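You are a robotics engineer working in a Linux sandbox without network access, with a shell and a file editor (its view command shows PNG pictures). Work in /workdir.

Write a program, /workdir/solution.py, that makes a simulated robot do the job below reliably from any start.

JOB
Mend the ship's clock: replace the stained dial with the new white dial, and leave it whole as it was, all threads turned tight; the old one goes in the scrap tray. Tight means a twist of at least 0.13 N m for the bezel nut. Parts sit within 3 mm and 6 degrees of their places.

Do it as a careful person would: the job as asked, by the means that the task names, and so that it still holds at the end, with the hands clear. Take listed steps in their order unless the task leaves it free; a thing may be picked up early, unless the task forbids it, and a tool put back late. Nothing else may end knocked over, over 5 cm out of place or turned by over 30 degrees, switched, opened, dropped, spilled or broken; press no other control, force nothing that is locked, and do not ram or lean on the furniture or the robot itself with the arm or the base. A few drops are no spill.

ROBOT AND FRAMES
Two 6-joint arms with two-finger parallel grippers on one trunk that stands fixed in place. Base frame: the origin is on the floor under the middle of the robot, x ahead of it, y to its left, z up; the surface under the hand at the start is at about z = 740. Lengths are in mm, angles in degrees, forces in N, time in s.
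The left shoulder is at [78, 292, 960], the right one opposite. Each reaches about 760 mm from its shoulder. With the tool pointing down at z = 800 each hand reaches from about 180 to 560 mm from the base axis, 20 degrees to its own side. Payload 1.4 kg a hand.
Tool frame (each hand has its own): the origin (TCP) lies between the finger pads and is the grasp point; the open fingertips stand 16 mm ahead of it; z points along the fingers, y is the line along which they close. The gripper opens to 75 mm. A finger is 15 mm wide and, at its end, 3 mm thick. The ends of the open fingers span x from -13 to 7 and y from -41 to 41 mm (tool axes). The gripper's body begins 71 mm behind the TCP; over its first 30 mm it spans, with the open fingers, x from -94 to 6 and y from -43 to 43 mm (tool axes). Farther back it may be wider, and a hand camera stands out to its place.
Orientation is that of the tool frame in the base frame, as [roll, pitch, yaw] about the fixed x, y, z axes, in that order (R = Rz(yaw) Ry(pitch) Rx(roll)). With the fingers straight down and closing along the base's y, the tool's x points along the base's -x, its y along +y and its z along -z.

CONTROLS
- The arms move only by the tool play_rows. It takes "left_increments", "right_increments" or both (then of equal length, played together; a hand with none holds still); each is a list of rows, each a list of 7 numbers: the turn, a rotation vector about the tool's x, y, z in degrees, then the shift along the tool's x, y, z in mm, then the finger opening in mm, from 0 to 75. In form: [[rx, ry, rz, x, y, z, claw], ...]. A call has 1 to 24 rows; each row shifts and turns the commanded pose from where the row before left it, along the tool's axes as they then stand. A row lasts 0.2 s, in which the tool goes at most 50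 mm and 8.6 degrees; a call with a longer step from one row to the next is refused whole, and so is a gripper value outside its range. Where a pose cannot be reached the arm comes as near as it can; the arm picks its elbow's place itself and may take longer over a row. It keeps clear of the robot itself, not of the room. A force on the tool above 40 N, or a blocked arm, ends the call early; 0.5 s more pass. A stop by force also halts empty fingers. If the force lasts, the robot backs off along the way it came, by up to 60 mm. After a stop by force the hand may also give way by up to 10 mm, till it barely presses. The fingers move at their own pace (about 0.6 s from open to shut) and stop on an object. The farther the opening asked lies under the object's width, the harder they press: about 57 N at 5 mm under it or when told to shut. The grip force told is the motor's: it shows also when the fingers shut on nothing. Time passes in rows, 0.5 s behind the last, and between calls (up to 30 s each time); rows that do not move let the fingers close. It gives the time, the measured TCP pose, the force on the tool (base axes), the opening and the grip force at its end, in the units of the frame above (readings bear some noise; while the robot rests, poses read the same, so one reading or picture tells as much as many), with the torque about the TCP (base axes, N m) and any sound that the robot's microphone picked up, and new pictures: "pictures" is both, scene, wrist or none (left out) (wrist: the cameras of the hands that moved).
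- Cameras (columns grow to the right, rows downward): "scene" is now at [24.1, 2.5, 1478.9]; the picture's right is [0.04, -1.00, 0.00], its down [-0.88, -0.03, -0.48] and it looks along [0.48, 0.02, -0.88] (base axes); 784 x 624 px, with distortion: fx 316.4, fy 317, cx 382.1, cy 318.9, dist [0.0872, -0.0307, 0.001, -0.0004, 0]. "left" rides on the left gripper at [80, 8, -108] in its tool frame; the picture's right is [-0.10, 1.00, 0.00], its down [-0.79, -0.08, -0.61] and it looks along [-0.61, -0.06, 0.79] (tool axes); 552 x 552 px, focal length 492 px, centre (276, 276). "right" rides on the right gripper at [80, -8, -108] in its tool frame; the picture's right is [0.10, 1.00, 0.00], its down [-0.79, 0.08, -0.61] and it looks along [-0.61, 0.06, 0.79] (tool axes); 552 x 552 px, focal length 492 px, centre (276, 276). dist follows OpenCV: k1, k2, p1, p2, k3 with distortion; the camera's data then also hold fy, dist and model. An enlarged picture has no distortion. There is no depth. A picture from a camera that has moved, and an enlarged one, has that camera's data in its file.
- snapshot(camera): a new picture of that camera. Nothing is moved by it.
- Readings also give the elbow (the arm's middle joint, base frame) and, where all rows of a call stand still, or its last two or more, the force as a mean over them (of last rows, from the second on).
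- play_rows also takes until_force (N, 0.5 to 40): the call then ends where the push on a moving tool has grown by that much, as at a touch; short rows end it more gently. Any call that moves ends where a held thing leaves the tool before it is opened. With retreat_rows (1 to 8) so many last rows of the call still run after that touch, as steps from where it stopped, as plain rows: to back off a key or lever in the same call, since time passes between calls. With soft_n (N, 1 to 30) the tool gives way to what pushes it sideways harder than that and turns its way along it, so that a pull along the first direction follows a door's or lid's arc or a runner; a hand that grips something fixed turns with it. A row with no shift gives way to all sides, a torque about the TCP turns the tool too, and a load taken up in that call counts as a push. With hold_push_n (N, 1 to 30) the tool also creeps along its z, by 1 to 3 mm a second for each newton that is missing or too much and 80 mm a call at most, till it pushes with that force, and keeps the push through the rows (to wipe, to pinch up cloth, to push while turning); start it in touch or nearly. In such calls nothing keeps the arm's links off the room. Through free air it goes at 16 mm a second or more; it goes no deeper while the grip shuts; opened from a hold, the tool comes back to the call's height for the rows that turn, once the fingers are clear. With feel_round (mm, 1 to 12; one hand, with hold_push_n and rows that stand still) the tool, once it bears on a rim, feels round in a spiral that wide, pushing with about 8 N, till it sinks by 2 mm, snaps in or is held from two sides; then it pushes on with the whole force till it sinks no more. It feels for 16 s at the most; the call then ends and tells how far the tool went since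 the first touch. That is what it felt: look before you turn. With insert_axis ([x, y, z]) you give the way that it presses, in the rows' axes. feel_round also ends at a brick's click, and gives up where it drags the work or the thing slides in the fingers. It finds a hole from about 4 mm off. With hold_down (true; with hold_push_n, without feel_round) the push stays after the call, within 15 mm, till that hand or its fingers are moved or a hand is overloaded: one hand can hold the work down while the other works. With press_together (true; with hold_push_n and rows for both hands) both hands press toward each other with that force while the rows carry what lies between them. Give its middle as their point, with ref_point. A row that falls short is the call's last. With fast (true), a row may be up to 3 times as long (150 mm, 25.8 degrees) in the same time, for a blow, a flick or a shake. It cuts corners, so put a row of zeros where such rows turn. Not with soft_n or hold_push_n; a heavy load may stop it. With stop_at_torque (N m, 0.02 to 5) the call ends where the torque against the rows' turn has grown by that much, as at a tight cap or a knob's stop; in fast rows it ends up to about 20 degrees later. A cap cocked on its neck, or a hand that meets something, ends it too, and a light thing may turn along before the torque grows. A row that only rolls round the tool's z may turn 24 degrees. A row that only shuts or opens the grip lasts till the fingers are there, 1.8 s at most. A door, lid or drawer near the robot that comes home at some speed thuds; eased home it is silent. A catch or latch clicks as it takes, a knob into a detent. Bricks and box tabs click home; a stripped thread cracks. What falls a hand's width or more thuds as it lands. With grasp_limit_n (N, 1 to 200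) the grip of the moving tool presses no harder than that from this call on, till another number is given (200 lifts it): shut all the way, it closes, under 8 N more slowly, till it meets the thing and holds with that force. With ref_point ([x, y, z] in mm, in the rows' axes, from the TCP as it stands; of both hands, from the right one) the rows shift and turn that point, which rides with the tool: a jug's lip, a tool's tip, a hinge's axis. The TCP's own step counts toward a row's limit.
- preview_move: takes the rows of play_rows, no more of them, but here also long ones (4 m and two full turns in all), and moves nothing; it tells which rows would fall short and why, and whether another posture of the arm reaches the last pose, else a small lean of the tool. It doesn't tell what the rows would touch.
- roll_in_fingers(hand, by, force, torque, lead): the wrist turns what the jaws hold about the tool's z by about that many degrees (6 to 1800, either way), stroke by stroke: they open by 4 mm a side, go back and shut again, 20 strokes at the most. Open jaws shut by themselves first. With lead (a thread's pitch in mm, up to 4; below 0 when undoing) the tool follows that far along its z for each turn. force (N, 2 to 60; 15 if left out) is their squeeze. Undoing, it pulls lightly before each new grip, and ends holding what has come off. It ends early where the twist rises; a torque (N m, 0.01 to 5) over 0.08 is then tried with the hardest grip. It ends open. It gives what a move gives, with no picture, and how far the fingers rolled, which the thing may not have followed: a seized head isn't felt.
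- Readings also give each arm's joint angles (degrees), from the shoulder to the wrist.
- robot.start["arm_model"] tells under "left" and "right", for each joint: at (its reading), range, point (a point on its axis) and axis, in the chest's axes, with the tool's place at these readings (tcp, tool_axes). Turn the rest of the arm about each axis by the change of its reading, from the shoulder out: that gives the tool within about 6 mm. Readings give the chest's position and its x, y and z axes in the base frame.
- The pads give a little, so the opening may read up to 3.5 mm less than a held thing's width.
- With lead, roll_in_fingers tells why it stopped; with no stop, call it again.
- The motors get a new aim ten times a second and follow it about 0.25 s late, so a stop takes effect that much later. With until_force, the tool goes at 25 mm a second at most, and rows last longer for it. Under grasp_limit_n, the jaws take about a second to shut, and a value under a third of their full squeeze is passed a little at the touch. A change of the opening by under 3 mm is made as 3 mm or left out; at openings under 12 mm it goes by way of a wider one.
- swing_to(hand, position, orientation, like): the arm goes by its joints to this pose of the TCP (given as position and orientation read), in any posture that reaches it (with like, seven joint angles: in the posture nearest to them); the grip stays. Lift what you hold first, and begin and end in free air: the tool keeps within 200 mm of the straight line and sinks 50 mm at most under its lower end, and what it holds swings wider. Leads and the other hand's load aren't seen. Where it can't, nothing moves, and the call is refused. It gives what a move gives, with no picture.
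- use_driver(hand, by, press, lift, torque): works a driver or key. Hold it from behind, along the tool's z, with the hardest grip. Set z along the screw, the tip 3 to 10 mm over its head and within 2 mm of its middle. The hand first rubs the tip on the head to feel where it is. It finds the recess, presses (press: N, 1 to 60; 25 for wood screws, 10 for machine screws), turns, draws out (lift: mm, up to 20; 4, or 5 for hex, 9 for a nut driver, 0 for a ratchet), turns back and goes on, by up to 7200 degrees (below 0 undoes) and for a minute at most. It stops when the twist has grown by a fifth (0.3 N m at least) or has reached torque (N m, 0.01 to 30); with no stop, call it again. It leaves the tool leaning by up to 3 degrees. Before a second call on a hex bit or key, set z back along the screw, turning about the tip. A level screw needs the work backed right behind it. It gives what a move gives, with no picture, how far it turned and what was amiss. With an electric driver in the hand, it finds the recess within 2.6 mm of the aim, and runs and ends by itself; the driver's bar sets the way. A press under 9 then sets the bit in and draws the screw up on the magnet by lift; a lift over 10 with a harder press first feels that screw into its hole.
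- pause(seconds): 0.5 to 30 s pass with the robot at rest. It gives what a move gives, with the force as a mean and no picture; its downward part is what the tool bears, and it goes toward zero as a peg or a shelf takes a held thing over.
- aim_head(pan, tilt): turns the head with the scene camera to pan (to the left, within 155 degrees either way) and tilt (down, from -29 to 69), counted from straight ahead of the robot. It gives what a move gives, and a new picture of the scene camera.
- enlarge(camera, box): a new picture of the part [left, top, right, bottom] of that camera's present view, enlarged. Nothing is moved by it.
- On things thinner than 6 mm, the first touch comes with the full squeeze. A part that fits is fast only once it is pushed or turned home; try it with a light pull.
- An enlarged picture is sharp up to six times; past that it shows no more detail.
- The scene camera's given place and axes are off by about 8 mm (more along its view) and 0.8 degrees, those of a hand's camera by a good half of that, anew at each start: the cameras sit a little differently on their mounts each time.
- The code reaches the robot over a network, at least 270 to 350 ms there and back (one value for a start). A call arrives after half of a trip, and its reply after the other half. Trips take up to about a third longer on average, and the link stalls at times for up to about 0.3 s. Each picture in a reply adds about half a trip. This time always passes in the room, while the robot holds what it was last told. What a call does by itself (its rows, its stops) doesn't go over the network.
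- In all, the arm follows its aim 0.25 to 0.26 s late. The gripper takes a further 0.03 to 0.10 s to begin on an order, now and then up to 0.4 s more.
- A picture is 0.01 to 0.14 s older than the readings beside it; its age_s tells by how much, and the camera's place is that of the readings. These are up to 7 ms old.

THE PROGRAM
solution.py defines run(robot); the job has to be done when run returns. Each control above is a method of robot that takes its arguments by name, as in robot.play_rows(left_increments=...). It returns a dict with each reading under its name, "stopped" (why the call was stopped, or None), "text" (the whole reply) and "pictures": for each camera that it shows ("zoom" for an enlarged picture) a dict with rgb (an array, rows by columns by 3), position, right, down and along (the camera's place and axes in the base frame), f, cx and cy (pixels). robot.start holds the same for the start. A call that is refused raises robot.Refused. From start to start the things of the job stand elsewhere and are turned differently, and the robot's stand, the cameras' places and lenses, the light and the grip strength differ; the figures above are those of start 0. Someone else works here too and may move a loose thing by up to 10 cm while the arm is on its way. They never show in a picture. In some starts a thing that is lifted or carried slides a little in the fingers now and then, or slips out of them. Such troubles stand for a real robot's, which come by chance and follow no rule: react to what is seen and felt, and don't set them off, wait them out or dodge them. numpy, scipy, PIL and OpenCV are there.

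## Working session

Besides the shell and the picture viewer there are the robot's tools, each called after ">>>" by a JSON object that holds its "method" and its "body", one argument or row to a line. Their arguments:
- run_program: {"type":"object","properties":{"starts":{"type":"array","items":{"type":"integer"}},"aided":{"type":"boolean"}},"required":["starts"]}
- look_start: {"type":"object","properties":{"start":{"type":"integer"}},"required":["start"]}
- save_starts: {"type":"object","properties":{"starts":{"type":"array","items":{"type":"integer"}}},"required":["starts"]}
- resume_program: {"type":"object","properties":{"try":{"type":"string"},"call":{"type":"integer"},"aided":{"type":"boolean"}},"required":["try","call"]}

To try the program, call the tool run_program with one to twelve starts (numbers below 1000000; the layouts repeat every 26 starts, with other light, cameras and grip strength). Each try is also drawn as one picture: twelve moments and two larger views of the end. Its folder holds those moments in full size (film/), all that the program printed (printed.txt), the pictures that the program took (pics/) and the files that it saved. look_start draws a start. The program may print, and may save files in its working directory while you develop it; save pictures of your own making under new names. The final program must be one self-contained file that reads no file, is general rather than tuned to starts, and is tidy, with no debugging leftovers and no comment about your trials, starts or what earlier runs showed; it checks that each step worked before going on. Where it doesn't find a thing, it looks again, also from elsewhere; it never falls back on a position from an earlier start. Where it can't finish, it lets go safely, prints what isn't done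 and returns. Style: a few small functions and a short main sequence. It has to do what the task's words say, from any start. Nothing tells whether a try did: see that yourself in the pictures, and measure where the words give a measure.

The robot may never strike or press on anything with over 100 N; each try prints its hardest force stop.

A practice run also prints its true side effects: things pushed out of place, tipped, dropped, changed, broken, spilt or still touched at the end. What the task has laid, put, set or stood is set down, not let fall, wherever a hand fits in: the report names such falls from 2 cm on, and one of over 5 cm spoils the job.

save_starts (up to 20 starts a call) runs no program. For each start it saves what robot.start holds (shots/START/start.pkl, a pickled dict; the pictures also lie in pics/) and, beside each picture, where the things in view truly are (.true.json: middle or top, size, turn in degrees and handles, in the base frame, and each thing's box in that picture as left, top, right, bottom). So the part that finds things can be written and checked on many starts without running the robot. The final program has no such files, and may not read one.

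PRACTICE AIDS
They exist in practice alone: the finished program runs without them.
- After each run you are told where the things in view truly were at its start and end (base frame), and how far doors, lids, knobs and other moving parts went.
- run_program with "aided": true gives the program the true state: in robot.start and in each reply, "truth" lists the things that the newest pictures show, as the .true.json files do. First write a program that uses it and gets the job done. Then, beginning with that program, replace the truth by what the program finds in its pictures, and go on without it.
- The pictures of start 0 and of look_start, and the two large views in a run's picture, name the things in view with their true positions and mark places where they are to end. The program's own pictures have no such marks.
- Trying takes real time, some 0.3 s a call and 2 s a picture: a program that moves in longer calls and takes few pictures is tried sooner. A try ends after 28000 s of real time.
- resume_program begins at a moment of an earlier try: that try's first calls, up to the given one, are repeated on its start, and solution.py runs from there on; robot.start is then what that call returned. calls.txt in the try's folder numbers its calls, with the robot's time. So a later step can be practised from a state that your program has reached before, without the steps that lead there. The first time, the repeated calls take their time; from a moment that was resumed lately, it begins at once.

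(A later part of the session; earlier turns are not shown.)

```bash
cd /workdir; cat src/f_job.py
```

```text
# ---------------------------------------------------------------- the parts

FACE = 45.5  # the height of the dial's face in the clock
PITCH, THREAD = 0.8, 5.0  # of a stud; above its thread it ends in a plain tip
BACK, FORE = -31, 37  # the hand can lean this far before its body, or its camera, meets the table


class Part:
    """A loose thing. Its pose is None while it sits at home in the clock."""

    def __init__(self, name, shape, size, period, home=None, rise=0, width=0, grips=(), marks=((0, 0, 0),), slack=2.5, falls=()):
        self.name, self.shape, self.size, self.home = name, shape, size, home
        self.period = period  # it looks the same when turned by this angle
        self.small = size < 45  # then a picture does not tell its distance well
        self.rise = rise  # this far over its home it meets the studs or the arbor
        self.width = width
        self.places = grips  # for the fingertips: x, y, z, heading
        self.marks, self.slack = np.array(marks), slack  # it is led by the first mark, and down when all are within slack
        self.rests = [shape.grounded(frame(turn=(0, dip, 0)) @ frame(turn=(roll, 0, 0))) for roll, dip in falls]
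        self.astray = False  # it has fallen, and does not stand upright on the table
        self.out = 0.0  # a nut stands this far up its thread
        self.misses = 0
        self.pose = self.arm = self.held = None

    def tumbled(self):
        return self.small and self.astray and tilt_of(self.pose) > 35

    def hemmed_in(self):
        return self.small and self.astray and not self.tumbled()

    @property
    def opening(self):
        return self.width + (7 if self.hemmed_in() else 11)

    def grips(self, lean):
        if self.tumbled():
            tools = self.across(self.pose, lean)
        elif self.hemmed_in():
            tools = (tips_at(self.pose[:3, 3] + (*polar(ahead, heading), 1 + lean / 12), heading, lean)
                     for heading in range(0, 360, 15) for ahead in (0, 3, -2))
        else:
            return [tips_at((x, y, z + lean / 12), heading, lean) for x, y, z, heading in self.places]
        return [inv(self.pose) @ tool for tool in tools]

    def across(self, pose, lean):
        """Tool poses across a tumbled part. Leaning back, the hand faces the end that is to come up."""
        ground, overturned = self.shape.lowest(pose), tilt_of(pose) > 160
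        offsets = [a + b for a in range(0, 360, 180 if overturned else 90) for b in (0, 15, -15)] if lean >= 0 else [0]
        for offset in range(0, 360, 30) if overturned and not self.period else offsets:
            heading = bearing(pose[:2, 0 if overturned else 2]) + offset
            waist = apply(pose, (0, 0, 5.5 + 3.5 * abs(np.cos(np.radians(offset)))))
            ahead = max(1, waist[2] - ground - 3) * np.tan(np.radians(lean))
            yield tips_at((*(waist[:2] + polar(ahead, heading)), ground + abs(lean) / 12), heading, lean)

    def turns(self, steps, pose=np.eye(4)):
        """The turns to try in a search, so many steps either way at the most."""
        step, period = max(2, 150 / self.size), 360 if 35 < tilt_of(pose) < 160 else self.period
        steps = min(steps, round(period / 2 / step))
        return step * np.arange(-steps, steps + 1)

    def height(self, pose):
        """How far it stands over its home, at the most, in a pose counted from there."""
        return (apply(pose, self.marks) - self.marks)[:, 2].max()

    def gripped(self):
        play = 8 if self.small and self.astray else min(3, 0.6 * self.width)
        return self.arm is not None and abs(self.arm.width - self.width) < play


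def make_parts():
    by_rim = [(*polar(46.5, a), 3.5, a + side) for a in range(0, 360, 10) if abs(a - 90) > 15 for side in (-90, 90)]
    by_wall = [(*polar(56.7, a + side * off), 26, a + side * (off + 90)) for a in POST_ANGLES for side in (-1, 1) for off in (30, 45)]
    by_hub, by_knurl = [(0, 0, 0, a) for a in (-10, 10, 170, 190)], [(0, 0, 0, a) for a in range(0, 360, 20)]
    rim, blade = [(*polar(48, a), 0) for a in range(0, 360, 90)], [(0, 0, 0), (25, 0, 0)]
    hand_falls, nut_falls = [(0, 0), (0, -14), (0, 15), (180, 0), (90, 7), (-90, 7)], [(0, 0), (53, 0), (90, 0), (180, 0)]
    return ([Part(name, DIAL, 52, 0, up(44), 18, 3, by_rim, [(0, 0, 0), *rim], 2.3) for name in ('stained dial', 'white dial')]
            + [Part('hour hand', HOUR, 30, 360, flat(0, 0, 47, 145), 15, 12, by_hub, blade, 4.5, hand_falls),
               Part('minute hand', MINUTE, 41, 360, flat(0, 0, 56, 30), 6, 12, by_hub, blade, 3.5, hand_falls),
               Part('bezel', BEZEL, 80, 120, up(44), 16, 6.5, by_wall, [(0, 0, 26), *rim], 3)]
            + [Part('bezel nut', NUT, 10, 0, flat(*post, 76), 5, 19, by_knurl, falls=nut_falls) for post in POSTS])


class Bench:
    """The clock, its parts and the tray, and the ways to handle them."""

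    def __init__(self, robot):
        self.robot, self.arms = robot, [Arm(robot, side) for side in ('left', 'right')]
        self.parts, self.tray = make_parts(), Part('scrap tray', TRAY, 105, 90)
        self.old, self.new, self.hour, self.minute, self.bezel, *self.nuts = self.parts
        self.hands = [self.hour, self.minute]
        self.clock, self.table, self.berth, self.clutter = up(TABLE), None, None, None
        self.correction = np.eye(4)  # of the scene camera's place

    # ------------------------------------------------------------ knowing where things are

    def pose(self, part):
        return self.clock @ up(part.out) @ part.home if part.pose is None else part.pose

    def outline(self):
        """The clock as it now stands; loose parts close to it hide its edges."""
        shape = CASE
        for part in self.parts:
            if part.pose is None:
                shape += part.shape.placed(up(part.out) @ part.home)
            elif norm((part.pose - self.clock)[:3, 3]) < 140:
                shape = shape.behind(part.shape.placed(inv(self.clock) @ part.pose))
        return shape

    def loose(self, but=None):
        return [part for part in (*self.parts, self.tray) if part.pose is not None and part is not but]

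    def handiest(self, pose):
        return sorted(self.arms, key=lambda arm: abs(norm(arm.base - pose[:2, 3]) - 330))

    def retire(self, but=None):
        """Take the arms out of the way."""
        for arm in self.arms:
            rest = tips_at((280, 370 * np.sign(arm.base[1]), 975), 0)
            if arm is not but and norm(arm.pose()[:3, 3] - rest[:3, 3]) > 40:
                arm.travel(rest)

    def survey(self):
        self.retire()
        self.table = Survey(self.robot, self.correction)
        return self.table

    def begin(self, pan, tilt):
        """Find the things, and fit both arms to one place of the clock."""
        self.retire()
        self.robot.aim_head(pan=pan, tilt=tilt)
        self.correction, self.new.pose = np.eye(4), np.eye(4)
        table = self.survey()
        clock = table.find(self.outline(), table.disc(table.brass, 80, 120), range(0, 360, 8), 45)
        blades = np.vstack([apply(hand.home, np.linspace((8, 0, 1), (28, 0, 1))) for hand in self.hands])
        self.clock = max((clock @ flat(0, 0, 0, a) for a in (0, 120, 240)), key=lambda T: table.blueness(apply(T, blades)))
        looks = [(arm, self.meet(arm, (8, 2)), arm.pose()) for arm in self.handiest(clock)]
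        self.clock = self.clock @ frame(*np.split(unframe(inv(self.clock) @ looks[0][1]) / 2, 2))
        for arm, place, tool in looks:
            arm.offset = arm.offset + arm.inverse(self.clock @ inv(place) @ tool)[0] - arm.inverse(tool)[0]
        self.correction = frame(self.clock[:3, 3] - clock[:3, 3])
        table = self.survey()
        self.tray.pose = table.find(TRAY, table.disc(table.red, 65, 110), range(0, 90, 10), 20)
        self.new.pose = table.find(DIAL, table.disc(table.white & ~table.leaflets, 40, 56), [0], 15)
        self.clutter = (margin_of(~table.things) < 10) & ~near(self.tray.pose, 120) & ~near(self.new.pose, 70)
        self.berth = next(self.plans(self.bezel, self.spots(self.bezel)), None)

    def meet(self, arm, loose):
        """Look at the clock from above, however far off the arm's readings are; if it is gone, find it anew."""
        place, wrist = self.clock, [(0,) * 6 + (i, j, k) for i in (-3, 0, 3) for j in (-3, 0, 3) for k in (-3, 3)]
        for turn in (0, 0, 30, -30):
            self.retire(arm)
            arm.claw, heading = 75, arm.outward(place[:, 3]) + turn
            arm.travel(arm.aloft(tips_at((*(place[:2, 3] - polar(60, heading)), SAFE), heading, 5)))
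            if arm.find_mount() > 0.8:
                quality, clock, offset = arm.sight(arm.look(), self.outline(), place, loose, 2, 45, wrist, 4)
                if quality > 0.6:
                    self.clock, arm.offset = clock, offset
                    return clock
            place, loose = self.survey().find(self.outline(), self.clock, range(-48, 49, 8), 130), (8, 3)
        raise Trouble('the clock is not in sight')

    def watch(self, arm):
        """Look at the clock; if the fit is poor, try whether it has slid or turned."""
        view, shape = arm.look(), self.outline()
        best = arm.sight(view, shape, self.clock)
        if best[0] < 0.8:
            variants = [(a, 0, 0, 0, sag, 0, -sag) for a in range(-24, 25, 4) for sag in (-1, 0, 1)]
            moved = arm.sight(view, shape, self.clock, (5, 5), 0.5, 20, variants, 3)
            best = moved if moved[0] > best[0] + 0.04 else best
        if best[0] < 0.52:
            raise Trouble('the clock is not in its place')
        _, self.clock, arm.offset = best

    def view_of(self, arm, part, guess, span, others=()):
        """A picture of what lies near guess, in which other nuts, and these other parts, are covered."""
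        view = arm.look(apply(guess, part.shape.middle), 2.2 * (part.size + span))
        for other in (*self.nuts, *others):
            rim = apply(inv(arm.pose() @ arm.mount) @ self.pose(other), other.shape.edges[:, :3])
            if other is not part and rim[:, 2].min() > 50:
                view.cover(rim, 8)
        if part in self.hands and part.arm is None:
            view.keep(view.colour[..., 2] < -0.25)  # blue
        if part is self.tray:
            view.keep(view.colour[..., 1] > 0.7)  # red
        return view

    def found(self, arm, part, view, pose, widest):
        """Take note of a fitted pose; the new dial's turn is read from its face."""
        if part is self.new:
            pose = pose @ flat(0, 0, 0, dial_turn(view, inv(arm.pose() @ arm.mount) @ pose, widest))
        part.pose = pose

    def spy(self, arm, part, span):
        """Look at a loose thing that lies as it did."""
        guess = part.pose if part.astray else flat(*part.pose[:2, 3], TABLE, yaw_of(part.pose))
        view, turns = self.view_of(arm, part, guess, span), part.turns(99 if span > 10 else 6, guess)
        loose = (span, 1 if part.small else 3, 3, 60) if part.astray else (span, 6, 1, 60)
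        quality, pose = arm.find(view, part, guess, loose, span, turns, (-5, 0, 5, 10) if len(turns) < 20 else (-3, 4))
        if quality < 0.55:
            raise Trouble(f'the {part.name} is not in its place')
        self.found(arm, part, view, pose, 180 if span > 10 else 10)

    def off_middle(self, pose):
        """How far a pose lies from the middle of the clock, or of the bezel if that is nearer."""
        return min(norm((pose - T)[:2, 3]) for T in (self.clock, self.pose(self.bezel)))

    def in_sight(self, arm, part, pose):
        """Whether the camera could see a part at this pose, past the clock."""
        rays = np.linspace(apply(pose, part.marks + (0, 0, 7)), (arm.pose() @ arm.mount)[:3, 3], 200)
        return (~CASE.placed(self.clock).holds(rays, 0).any(0)).mean() >= 0.5

    def landings(self, arm, part, view, place):
        """Fits of a part that has tumbled near a place, or has fallen onto the clock, the bezel's glass or the tray's rim."""
        if part.small:
            tops = [self.pose(self.bezel) @ up(23.5)] + [self.clock @ up(FACE)] * (self.bezel.pose is not None)
            floors = [0] + [top[2, 3] - TABLE for top in tops if norm((top - place)[:2, 3]) < 110]
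            for floor, rest in list(product(floors, part.rests))[1:]:
                quality, pose = arm.find(view, part, up(floor) @ place @ rest, (45, 6, 5, 60), 45, part.turns(99, rest))
                sight, sunk = (arm.pose() @ arm.mount - pose)[:3, 3], floor and max(0, TABLE + floor - part.shape.lowest(pose))
                pose = frame(sight * sunk / sight[2]) @ pose
                if self.in_sight(arm, part, pose) and (not floor or self.off_middle(pose) < 58):
                    yield quality, pose
        elif part is not self.tray and (self.off_middle(place) < 130 or norm((place - self.tray.pose)[:2, 3]) < 150):
            for shift in [(0, 0)] + [polar(35, a) for a in range(0, 360, 60)]:
                guess = frame((*shift, 50 if self.off_middle(place) < 130 else 15)) @ place
                pose = arm.find(view, part, guess, (45, 30, 30, 1), 25, (0,), range(-21, 36, 7), range(-36, 37, 6))[1]
                yield arm.find(view, part, pose, (5, 5, 3, 60), 5, part.turns(99))

    def spot(self, arm, part, place):
        """Look for a thing that may lie anyhow near a place; tells whether it is there."""
        place = flat(*place[:2, 3], TABLE, yaw_of(part.pose))
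        twins = [other for pair in (self.hands, (self.old, self.new)) for other in pair if part in pair]
        view = self.view_of(arm, part, up(20) @ place, 55, twins)
        usual = arm.find(view, part, place, (45, 6, 1, 60), 45, part.turns(99), (0,) if part.small else (-5, 0, 5, 10))
        usual = usual[0] * self.in_sight(arm, part, usual[1]), usual[1]
        others = [(quality - 0.07, pose) for quality, pose in self.landings(arm, part, view, place)] if usual[0] < 0.78 else []
        quality, pose = max([usual] + others, key=lambda result: result[0])
        if quality > 0.55:
            self.found(arm, part, view, pose, 180)
            part.astray = pose is not usual[1] and (tilt_of(pose) > 5 or pose[2, 3] > TABLE + 12)
        return quality > 0.55

    def gauge(self, arm, part):
        """Look at a part that lies in the clock; returns its pose counted from its home, or None if it is not there."""
        home = self.clock @ part.home
        view = self.view_of(arm, part, home, 8)
        quality, pose = arm.find(view, part, home, (1, 4, 1.5, 20), 4, part.turns(6), (0, 3, 6, 9))
        if quality < 0.55 or norm(pose[:2, 3] - home[:2, 3]) > 4:
            return None
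        self.found(arm, part, view, pose, 20)
        off, part.pose, part.astray = inv(home) @ part.pose, None, False
        part.out = float(np.clip(off[2, 3], 0, THREAD)) if part in self.nuts else 0.0
        return off

    def inspect(self, part):
        """Look at how a part sits in the fingers; if the fit is poor, try whether it has slid or tilted."""
< truncated lines 257-265 >
...uality < 0.45 and not part.tumbled()):
            raise Trouble(f'the {part.name} is not in the fingers')
        self.found(arm, part, view, pose, 20)
        part.held = inv(arm.pose()) @ part.pose

    def visit(self, part, place):
        """Look for a thing near a place, from above; tells whether it is there."""
        load = next((other for other in self.parts if other.arm), None)
        aside = frame((0, 1.3 * load.held[1, 3] if load else 0, 0))
        for arm in [load.arm] if load else self.handiest(place):
            out = arm.outward(place[:, 3])
            tool = arm.aloft(tips_at((*(place[:2, 3] - polar(40, out)), SAFE), out, 10) @ aside)
            if arm.room(tool) > 1 and not self.table.hit_by(apply(tool, hand_points(75))):
                self.retire(arm)
                arm.claw = 0 if load else 75
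                arm.travel(tool)
                return self.spot(arm, part, place)
        return False

    def strays(self, part):
        """The places near a lost part where the scene camera sees something unknown."""
        known = sum((near(other.pose, other.size + 12) for other in self.loose(part)), self.clutter | near(self.clock, 85))
        places = [flat(*PLAN[blob].mean(0)) for blob in blobs(self.survey().things & ~known & near(part.pose, 300))]
        yield from sorted(places, key=lambda place: norm(place[:2, 3] - part.pose[:2, 3]))[:4]

    def in_clock(self, part):
        """Look for a part at its home; tells whether it is there."""
        arm = self.handiest(self.clock)[0]
        self.meet(arm, (3, 3))
        arm.travel(arm.aloft(tips_at(apply(self.clock @ part.home, (0, 0, 0)), arm.outward(self.clock[:, 3]), 5)))
        self.watch(arm)
        return self.gauge(arm, part) is not None

    def seek(self, part):
        """Find a thing: at its home, where it last was, on the clock, where the scene camera sees something, or round about."""
        last = part.pose = self.pose(part)
        off = norm((last - self.clock)[:2, 3])
        if off < 85 and self.in_clock(part):
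            return
        close = [last] + [self.clock] * bool(off < 130)
        round_about = [frame((*polar(radius, a), 0)) @ last for radius in (80, 150) for a in range(0, 360, 4800 // radius)]
        if not any(self.visit(part, place) for places in (close, self.strays(part), round_about) for place in places):
            raise Trouble(f'the {part.name} is lost')

    # ------------------------------------------------------------ planning

    def obstacles(self, part):
        others = [other.shape.placed(self.pose(other)) for other in (*self.parts, self.tray) if other is not part]
        return sum(others, CASE.placed(self.clock))

    def allows(self, arm, part, tool, spare):
        """Whether the arm can bring its hand to this pose from above, with something to spare."""
        points = apply(tool, hand_points(part.opening))
        return (not self.obstacles(part).holds(points, 1.5 + spare / 4).any() and not self.table.hit_by(points)
                and min(arm.room(tool), arm.room(up(part.rise + 20) @ tool)) > max(1, spare))

    def plans(self, part, goals):
        """Arms, grips and goals (from goals(arm, grip)) that serve to take a part from where it is to there; the best first."""
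        start = self.pose(part)
        for spare in (12, 3, -3):
            for lean in (BACK, 0, 16) if part.tumbled() else (0, 8, 16, 24, 32):
                options = [(arm, grip) for arm in self.arms for grip in part.grips(lean)]
                for arm, grip in sorted(options, key=lambda option: strain(option[0], start @ option[1])):
                    if self.allows(arm, part, start @ grip, spare):
                        suitable = (goal for goal in goals(arm, grip) if self.allows(arm, part, goal @ grip, spare))
                        yield from ((arm, grip, goal) for goal in islice(suitable, 1))

    def destination(self, part, goals):
        """One of the goals that suits the grip in which a part is held."""
        arm, grip = part.arm, inv(part.held)
        for spare in (12, 1):
            for goal in goals(arm, grip):
                if self.allows(arm, part, goal @ grip, spare):
                    return goal
        raise Trouble(f'there is no place for the {part.name}')

    def spots(self, part, turn_up=False):
        """Goals on the free mat near the clock, for a tumbled part as it lies or turned up. The bezel's berth is kept free."""
        taken = [(self.clock, 82)] + [(other.pose, min(other.size, 80)) for other in self.loose(part)]
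        if self.berth and self.bezel.pose is None and part is not self.bezel:
            taken.append((self.berth[2], 90))
        start = self.pose(part)
        things = self.table.things & ~near(start, part.size + 20 if part.pose is not None else 0)
        room = margin_of((PLAN[..., 0] > 170) & ~sum((near(*circle) for circle in taken), things))[::4, ::4] - part.size
        fits = (room > min(6, 68 - part.size)) & (margin_of(self.table.area)[::4, ::4] > 25)
        places, lack = PLAN[::4, ::4][fits], np.maximum(0, 30 - room[fits])
        ways = sum(share * norm(places[:, :2] - T[:2, 3], axis=1) for share, T in ((0.6, self.clock), (0.4, start)))
        costs = ways + 12 * lack + 3 * np.maximum(0, 290 - places[:, 0])

        def goals(arm, grip):
            lie, reach, tried = np.eye(4), norm(places[:, :2] - arm.base, axis=1), []
            if part.tumbled():
                tool = part.pose @ grip
                if turn_up and tilt_of(tool) > 158:
                    return
                swing = turn_up * min(tilt_of(part.pose), 180 - tilt_of(tool) + FORE)
                lie = part.shape.grounded(tool @ frame(turn=(0, -swing, 0)) @ inv(grip))
            for place in places[np.argsort(costs + 5 * np.maximum(0, abs(reach - 360) - 80))]:
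                if len(tried) < (20 if part.small else 8) and all(norm(place - other) > 35 for other in tried):
                    tried.append(place)
                    yield from (goal for goal in turned(flat(*place) @ lie, arm, grip) if self.suits(arm, part, goal))
        return goals

    def suits(self, arm, part, goal):
        """Whether a part is clear of all else at a goal and, if tumbled, can be taken from there to be turned up."""
        edges = apply(goal, part.shape.edges[:, :3])
        return (edges[:, 0].min() > 175 and not self.obstacles(part).holds(edges, 8).any()
                and (tilt_of(goal) < 35 or any(self.allows(arm, part, tool, 8) for tool in part.across(goal, BACK))))

    # ------------------------------------------------------------ handling

    def close_in(self, arm, part, grip):
        """Bring the open fingers round a part, looking on the way."""
        self.retire(arm)
        arm.claw = part.opening
        arm.travel(up(part.rise + 20) @ self.pose(part) @ grip)
        for span in (25, 5):
            if part.pose is None or (part.small and norm((part.pose - self.clock)[:2, 3]) < 60):
                self.watch(arm)
            if part.pose is not None:
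                self.spy(arm, part, span)
            (arm.ease if span > 5 else arm.line_up)(up(14) @ self.pose(part) @ grip)
        for height in (6, 0):
            arm.ease(up(height) @ self.pose(part) @ grip)

    def take(self, arm, part, grip):
        """Close the fingers on a part. Beside a small one they first feel for the ground, which tells its height."""
        on_top = part is self.minute and part.pose is None
        self.close_in(arm, part, up(4 * on_top) @ grip)
        place = self.pose(part).copy()
        if part.small and not on_top:
            error = arm.touch_down() - (part.shape.lowest(place) if part.tumbled() else place[2, 3])
            if error > (11 if part.astray else 6):
                raise Trouble(f'the fingers do not get down beside the {part.name}')
            place[2, 3] += max(error, -4 if part.hemmed_in() else -99) + 1.5 * (part.pose is None)
        arm.grip(0)
        part.arm, part.held = arm, inv(arm.pose()) @ place
        part.held[1, 3] = inv(grip)[1, 3]
        if not part.gripped():
            raise Trouble(f'the fingers have missed the {part.name}')

    def pry(self, hand):
        """Lever a hand loose, for a pull would lift the clock: the fingertips stand on the dial, and their flanks hold the hub."""
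        def merit(arm, grip):
            tool = up(-25) @ self.pose(hand) @ grip
            return min(15, arm.room(tool)), -strain(arm, tool)
        behind, headings = (17, range(14, 81, 22)) if hand is self.minute else (9, range(-80, 81, 20))
        grips = [tips_at((*polar(-behind, a), FACE - hand.home[2, 3]), a) for a in headings]
        arm, grip = max(product(self.arms, grips), key=lambda option: merit(*option))
        self.close_in(arm, hand, grip)
        arm.touch_down()
        arm.grip(0)
        arm.heard, start, heel = '', arm.pose(), frame((7, 0, TIP))
        for angle in range(12):
            arm.move(up(-25) @ start @ heel @ frame(turn=(0, -angle, 0)) @ inv(heel), 8)
            if 'pop' in arm.heard or norm(unframe(inv(start) @ arm.pose())[3:]) > 5:
                break
        arm.part_from(hand.opening)

    def lift(self, part):
        """Draw a part up, too lightly for the clock to come with it; where it sticks, the wrist swings."""
        arm, start, gained = part.arm, part.arm.pose(), 0
        for count in range(5):
            arm.toward(up(gained + 22) @ start, 5)
            arm.weave(SPIRAL if count else STILL[:1])
            arm.go()
            gained = arm.pose()[2, 3] - start[2, 3]
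            if gained > part.rise + 4:
                part.pose = arm.pose() @ part.held
                return
        arm.move(start, 5)
        raise Trouble(f'the {part.name} does not come up')

    def release(self, part):
        arm, part.arm = part.arm, None
        part.pose = arm.pose() @ part.held
        arm.part_from(part.opening)

    def set_down(self, part, goal):
        part.arm.toward(up(12) @ goal @ inv(part.held), 8)
        part.arm.move(up(-10) @ goal @ inv(part.held), 3)
        self.release(part)

    def lay(self, part, goal):
        """Carry a part to goal and set it down there."""
        arm = part.arm
        arm.travel(up(30) @ goal @ inv(part.held))
        self.inspect(part)
        self.set_down(part, goal)
        if part.astray:
            self.seek(part)
        else:
            self.spy(arm, part, 8)

    def height(self, part):
        """How far a held part stands over its home."""
        return part.height(inv(self.clock @ up(part.out) @ part.home) @ part.arm.pose() @ part.held)

    def guide(self, part, pose, swings):
        """Ease a held part to a pose, and look where it and the clock then are."""
        part.arm.ease(pose @ inv(part.held), apply(part.held, part.marks[0]), swings)
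        self.inspect(part)
        self.watch(part.arm)

    def hover(self, part, goal):
        """Bring a held part just over the studs or the arbor, and line it up with goal (clock frame)."""
        part.arm.travel(self.clock @ up(part.rise + 20) @ goal @ inv(part.held))
        self.inspect(part)
        self.watch(part.arm)
        for gap in (11, 5, 2.5):
            self.guide(part, self.clock @ up(part.rise + gap) @ goal, SPIRAL)

    def lower(self, part, goal, swings):
        """Let a hovering part down with a light push, so that it finds its way; tells whether it has gone home."""
        push = 0  # by so many mm the aim lies deeper than the part has come
        while push < 12 and self.height(part) > part.slack:
            before = self.height(part)
            depth = min(9, before + 3, 14 - push)
            self.guide(part, self.clock @ up(before - depth) @ goal if push < 4 else up(-depth) @ part.pose, swings)
            push = max(0, push + depth - before + self.height(part))
        return self.height(part) <= part.slack

    def press(self, arm):
        """Push harder and harder, till something snaps; then ease off."""
        for _ in range(15):
            if 'snap' in arm.heard or not arm.slide(-10):
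                break
        arm.move(up(-6) @ arm.pose(), 6)

    def seat(self, part, goal):
        """Set a held part into the clock, at goal in its frame."""
        arm = part.arm
        for swings in 2 * ROSETTES:
            arm.heard = ''
            self.hover(part, goal)
            if self.lower(part, goal, swings):
                break
            self.lift(part)
        else:
            raise Trouble(f'the {part.name} does not go home')
        if part in self.hands:
            self.press(arm)
        self.release(part)
        self.watch(arm)
        off = self.gauge(arm, part)
        if off is None or (part not in self.nuts and (part.height(off) > part.slack + 0.5 or abs(yaw_of(off)) > 4)):
            raise Trouble(f'the {part.name} does not sit right')
        if part in self.hands and 'snap' not in arm.heard.split('pop')[-1]:
            raise Trouble(f'the {part.name} has not snapped on')

    def carry(self, part, goals):
        """Take a part up, with a grip that suits one of the goals; after each miss with the next best."""
        plans = list(islice(self.plans(part, goals), part.misses + 1))
        if not plans:
            raise Trouble(f'no grip serves for the {part.name}')
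        arm, grip, _ = plans[-1]
        part.misses += 1
        if part in self.hands and part.pose is None:
            self.pry(part)
        self.take(arm, part, grip)
        self.lift(part)
        self.inspect(part)
        part.misses = 0

    def let_go(self):
        """Set down what is held, and take the hands up out of the work."""
        for part in self.parts:
            if part.gripped() and part.pose is not None:
                try:
                    if self.height(part) < part.rise + 10:
                        self.lift(part)
                    goal = self.destination(part, self.spots(part))
                    part.arm.travel(up(30) @ goal @ inv(part.held))
                    self.set_down(part, goal)
                except Trouble:
                    pass
            if part.arm:
                part.pose, part.arm = part.arm.pose() @ part.held, None
        for arm in self.arms:
            if arm.pose()[2, 3] < SAFE:
                arm.toward(arm.pose(), 12)
                arm.wait(2)
                arm.wait(3, max(arm.claw, min(75, arm.width + 11)))
                arm.toward(up(25) @ arm.pose(), 8)
                arm.play(grasp_limit_n=200)


def strain(arm, tool):
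    """How awkward a pose is for an arm."""
    return abs(wrap(heading_of(tool) - arm.outward(tool[:, 3]))) + max(0, norm(tool[:2, 3] - arm.base) - 400)


def turned(place, arm, grip):
    """A pose turned about the upright so that a grip faces outward from the arm, and then more and more across."""
    outward = arm.outward(place[:, 3]) - heading_of(place @ grip)
    return [flat(*place[:3, 3], outward + roll) @ attitude(place) for roll in (0, 30, -30, 60, -60, 88, -88)]
```

```bash
cd /workdir; cat src/g_nut.py src/h_main.py; cat build.sh; ls dev
```

```text
# ---------------------------------------------------------------- the nuts

HOLD = 6.0  # the fingertips are aimed this far over the foot of a nut that they turn


class Thread:
    """A nut on its stud, and the strokes of the hand that turns it. Way 1 undoes it, way -1 does it up."""

    def __init__(self, bench, nut):
        self.bench, self.nut = bench, nut
        place, best = bench.clock @ nut.home, 30
        for lean in (0, 6, 10, 15, 20, 26):
            for arm in bench.handiest(place):
                run = []
                for heading in arm.outward(place[:, 3]) + np.arange(-112, 113, 4) if 228 - 3 * lean > best else ():
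                    tool = tips_at(apply(place, (0, 0, HOLD)), heading, lean)
                    run = run + [heading] if bench.allows(arm, nut, tool, 2) else []
                    if 4 * len(run) - 3 * lean > best:
                        best, self.arm, self.lean, self.ends = 4 * len(run) - 3 * lean, arm, lean, (run[0], run[-1])
        if best == 30:
            raise Trouble('a nut is out of reach')
        self.span = self.ends[1] - self.ends[0]

    def tool(self, heading, height=0):
        point = apply(self.bench.clock @ self.nut.home, (0, 0, self.nut.out + HOLD + height))
        return tips_at(point, heading, self.lean)

    def arc(self, way, step=23, height=0):
        headings = np.linspace(*self.ends[::way], int(self.span / step) + 2)[1:]
        self.arm.along(self.tool(heading, height) for heading in headings)

    def turn(self, way, step=23, height=0):
        self.arm.wait(1, 0)
        self.nut.out = float(np.clip(self.nut.out + way * PITCH * self.span / 360, 0, THREAD))
        self.arc(way, step, height)
        self.arm.wait()

    def back(self, way):
        self.arm.wait(1, self.nut.opening)
        self.arc(-way)

    def approach(self, heading):
        bench, arm = self.bench, self.arm
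        bench.retire(arm)
        arm.claw = self.nut.opening
        arm.travel(self.tool(heading, 28))
        for heights in ((14,), (6, 0)):
            bench.watch(arm)
            for height in heights:
                arm.ease(self.tool(heading, height))

    def comes_off(self, heading):
        """Pull lightly at the gripped nut."""
        arm = self.arm
        arm.go(fast=True)
        before = arm.pose()
        arm.along(self.tool(heading, height) for height in (5, 10, 13, 13))
        arm.go()
        if arm.pose()[2, 3] - before[2, 3] > 4:
            self.nut.arm, self.nut.held = arm, inv(before) @ self.bench.pose(self.nut)
            return True
        arm.along([self.tool(heading)])
        return False

    def undo(self):
        arm = self.arm
        self.approach(self.ends[0])
        for count in range(int(360 * 12 / self.span)):
            self.turn(1)
            if self.nut.out == THREAD and self.comes_off(self.ends[1]):
                return
            self.back(1)
            arm.go(fast=True)
            if count % 4 == 0:
                self.bench.watch(arm)
        raise Trouble('a nut does not come off')

    def do_up(self):
        arm, nut = self.arm, self.nut
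        self.approach(self.ends[1])
        for count in range(int(360 * 12 / self.span)):
            self.turn(-1, height=-4 if nut.out > THREAD - 1 else 0)
            self.back(-1)
            if not arm.play(fast=True, grasp_limit_n=30, stop_at_torque=0.14) and self.tighten():
                return self.verify()
            if count % 4 == 0:
                self.bench.watch(arm)
        raise Trouble('a nut does not come tight')

    def rewind(self):
        """Open, and turn back from wherever a stroke has stopped."""
        arm, (last, first) = self.arm, self.ends
        arm.wait(1, self.nut.opening)
        here = last + (heading_of(arm.pose()) - last + 20) % 360 - 20
        arm.along(self.tool(heading) for heading in np.linspace(here, first, 11))
        arm.go(fast=True, grasp_limit_n=200)

    def tighten(self):
        """Take a fresh grip and turn slowly; tells whether the nut has come tight."""
        arm, (last, first) = self.arm, self.ends
        self.rewind()
        arm.grip(0)
        arm.along(self.tool(heading) for heading in np.arange(first, max(last, first - 110), -5))
        tight = not arm.play(stop_at_torque=0.25) and 'torque' in arm.reply['stopped']
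        self.rewind()
        return tight

    def verify(self):
        """See that the tight nut is down on the bezel."""
        bench, arm, nut = self.bench, self.arm, self.nut
        arm.move(up(25) @ arm.pose(), 8)
        nut.out = 0.0
        bench.watch(arm)
        if bench.gauge(arm, nut) is None or nut.out > 2:
            raise Trouble('a nut is not down on the bezel')
        nut.out = 0.0


# ---------------------------------------------------------------- the steps of the job

def put_aside(bench, part):
    bench.carry(part, bench.spots(part))
    bench.lay(part, bench.destination(part, bench.spots(part)))


def set_right(bench, part):
    """Bring a part that has fallen to stand on the mat. A tumbled one is taken leaning back and set down leaning forward."""
    for _ in range(6):
        if not part.astray:
            return
        goals = bench.spots(part, turn_up=True)
        if part.tumbled() and any(bench.plans(part, goals)):
            bench.carry(part, goals)
            bench.lay(part, bench.destination(part, goals))
        else:
            put_aside(bench, part)
    raise Trouble(f'the {part.name} does not stand upright')


def unscrew(bench, nut):
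    if nut.pose is None:
        Thread(bench, nut).undo()
        bench.lift(nut)
        bench.inspect(nut)
        bench.lay(nut, bench.destination(nut, bench.spots(nut)))


def take_off(bench, part):
    if part.pose is None:
        put_aside(bench, part)


def scrap(bench, dial):
    def goals(arm, grip):
        return turned(up(4) @ bench.tray.pose, arm, grip)

    def in_tray():
        return abs((inv(bench.tray.pose) @ bench.pose(dial))[:2, 3]).max() < 24
    if not in_tray():
        fetch(bench, dial, goals)
        bench.seek(bench.tray)
        bench.lay(dial, bench.destination(dial, goals))
    bench.seek(bench.tray)
    if not in_tray():
        raise Trouble('the stained dial is not in the tray')


def fetch(bench, part, goals):
    """Take a part up for one of the goals; if no grip serves, by way of another place on the mat."""
    for _ in range(3):
        if any(bench.plans(part, goals)):
            break
        part.astray = part.pose is not None
        put_aside(bench, part)
        set_right(bench, part)
    bench.carry(part, goals)


def install(bench, part):
    if part is bench.new and part.pose is not None:
        bench.seek(part)
    fetch(bench, part, lambda arm, grip: [bench.clock @ part.home])
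    bench.seat(part, part.home)


def screw_on(bench, nut):
    def goals(arm, grip):
        return turned(bench.clock @ up(THREAD) @ nut.home, arm, grip)
    if nut.pose is not None:
        nut.out = THREAD
        fetch(bench, nut, goals)
        bench.seat(nut, inv(bench.clock) @ bench.destination(nut, goals))
    Thread(bench, nut).do_up()


def attempt(bench, step, part):
    """Do a step. After a mishap, set down what is held, find the part and try again."""
    for count in range(6):
        try:
            if count:
                bench.let_go()
                bench.seek(part)
                set_right(bench, part)
            return step(bench, part)
        except (Trouble, bench.robot.Refused) as trouble:
            print(f'{step.__name__}: {trouble}')
    raise Trouble(f'{step.__name__} has failed for the {part.name}')


def look_round(bench):
    for pan, tilt in ((0, 55), (8, 58), (-8, 52)):
        try:
            return bench.begin(pan, tilt)
        except Trouble as trouble:
            print(f'look_round: {trouble}')
    raise Trouble('the things of the job were not found')


def job(bench):
    return ([(unscrew, nut) for nut in bench.nuts] + [(take_off, part) for part in (bench.bezel, bench.minute, bench.hour)]
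            + [(scrap, bench.old)] + [(install, part) for part in (bench.new, bench.hour, bench.minute, bench.bezel)]
            + [(screw_on, nut) for nut in bench.nuts])


def run(robot):
    bench = Bench(robot)
    steps = job(bench)
    try:
        look_round(bench)
        while steps:
            attempt(bench, *steps[0])
            del steps[0]
        print('The clock is mended.')
    except Trouble as trouble:
        print(f'{trouble}. Not done:', ', '.join(f'{step.__name__} ({part.name})' for step, part in steps))
        bench.let_go()
    bench.retire()
#!/bin/bash
cat src/[a-y]_*.py dev/tail.py "$@" > solution.py
aim.py
base0.py
bias.py
blue.py
blue2.py
e1.py
e2.py
e3.py
f3.py
fake.py
fake2.py
fing0.py
fing1.py
fing2.py
fingm.py
geo1.py
joints.py
kin.py
kin1.py
lib.py
moved.py
n1.py
offline.py
pops.py
prys.py
refit.py
rel.py
roll.py
slides.py
slips.py
spot.py
spot2.py
spot_dbg.py
strokes.py
sub.py
t1.py
t2.py
t3.py
t4.py
t5.py
t6.py
t7.py
tail.py
tray24.py
vis.py
w1.py
x0.py
x1.py
x2.py
x3.py
x4.py
x5.py
x6.py
```

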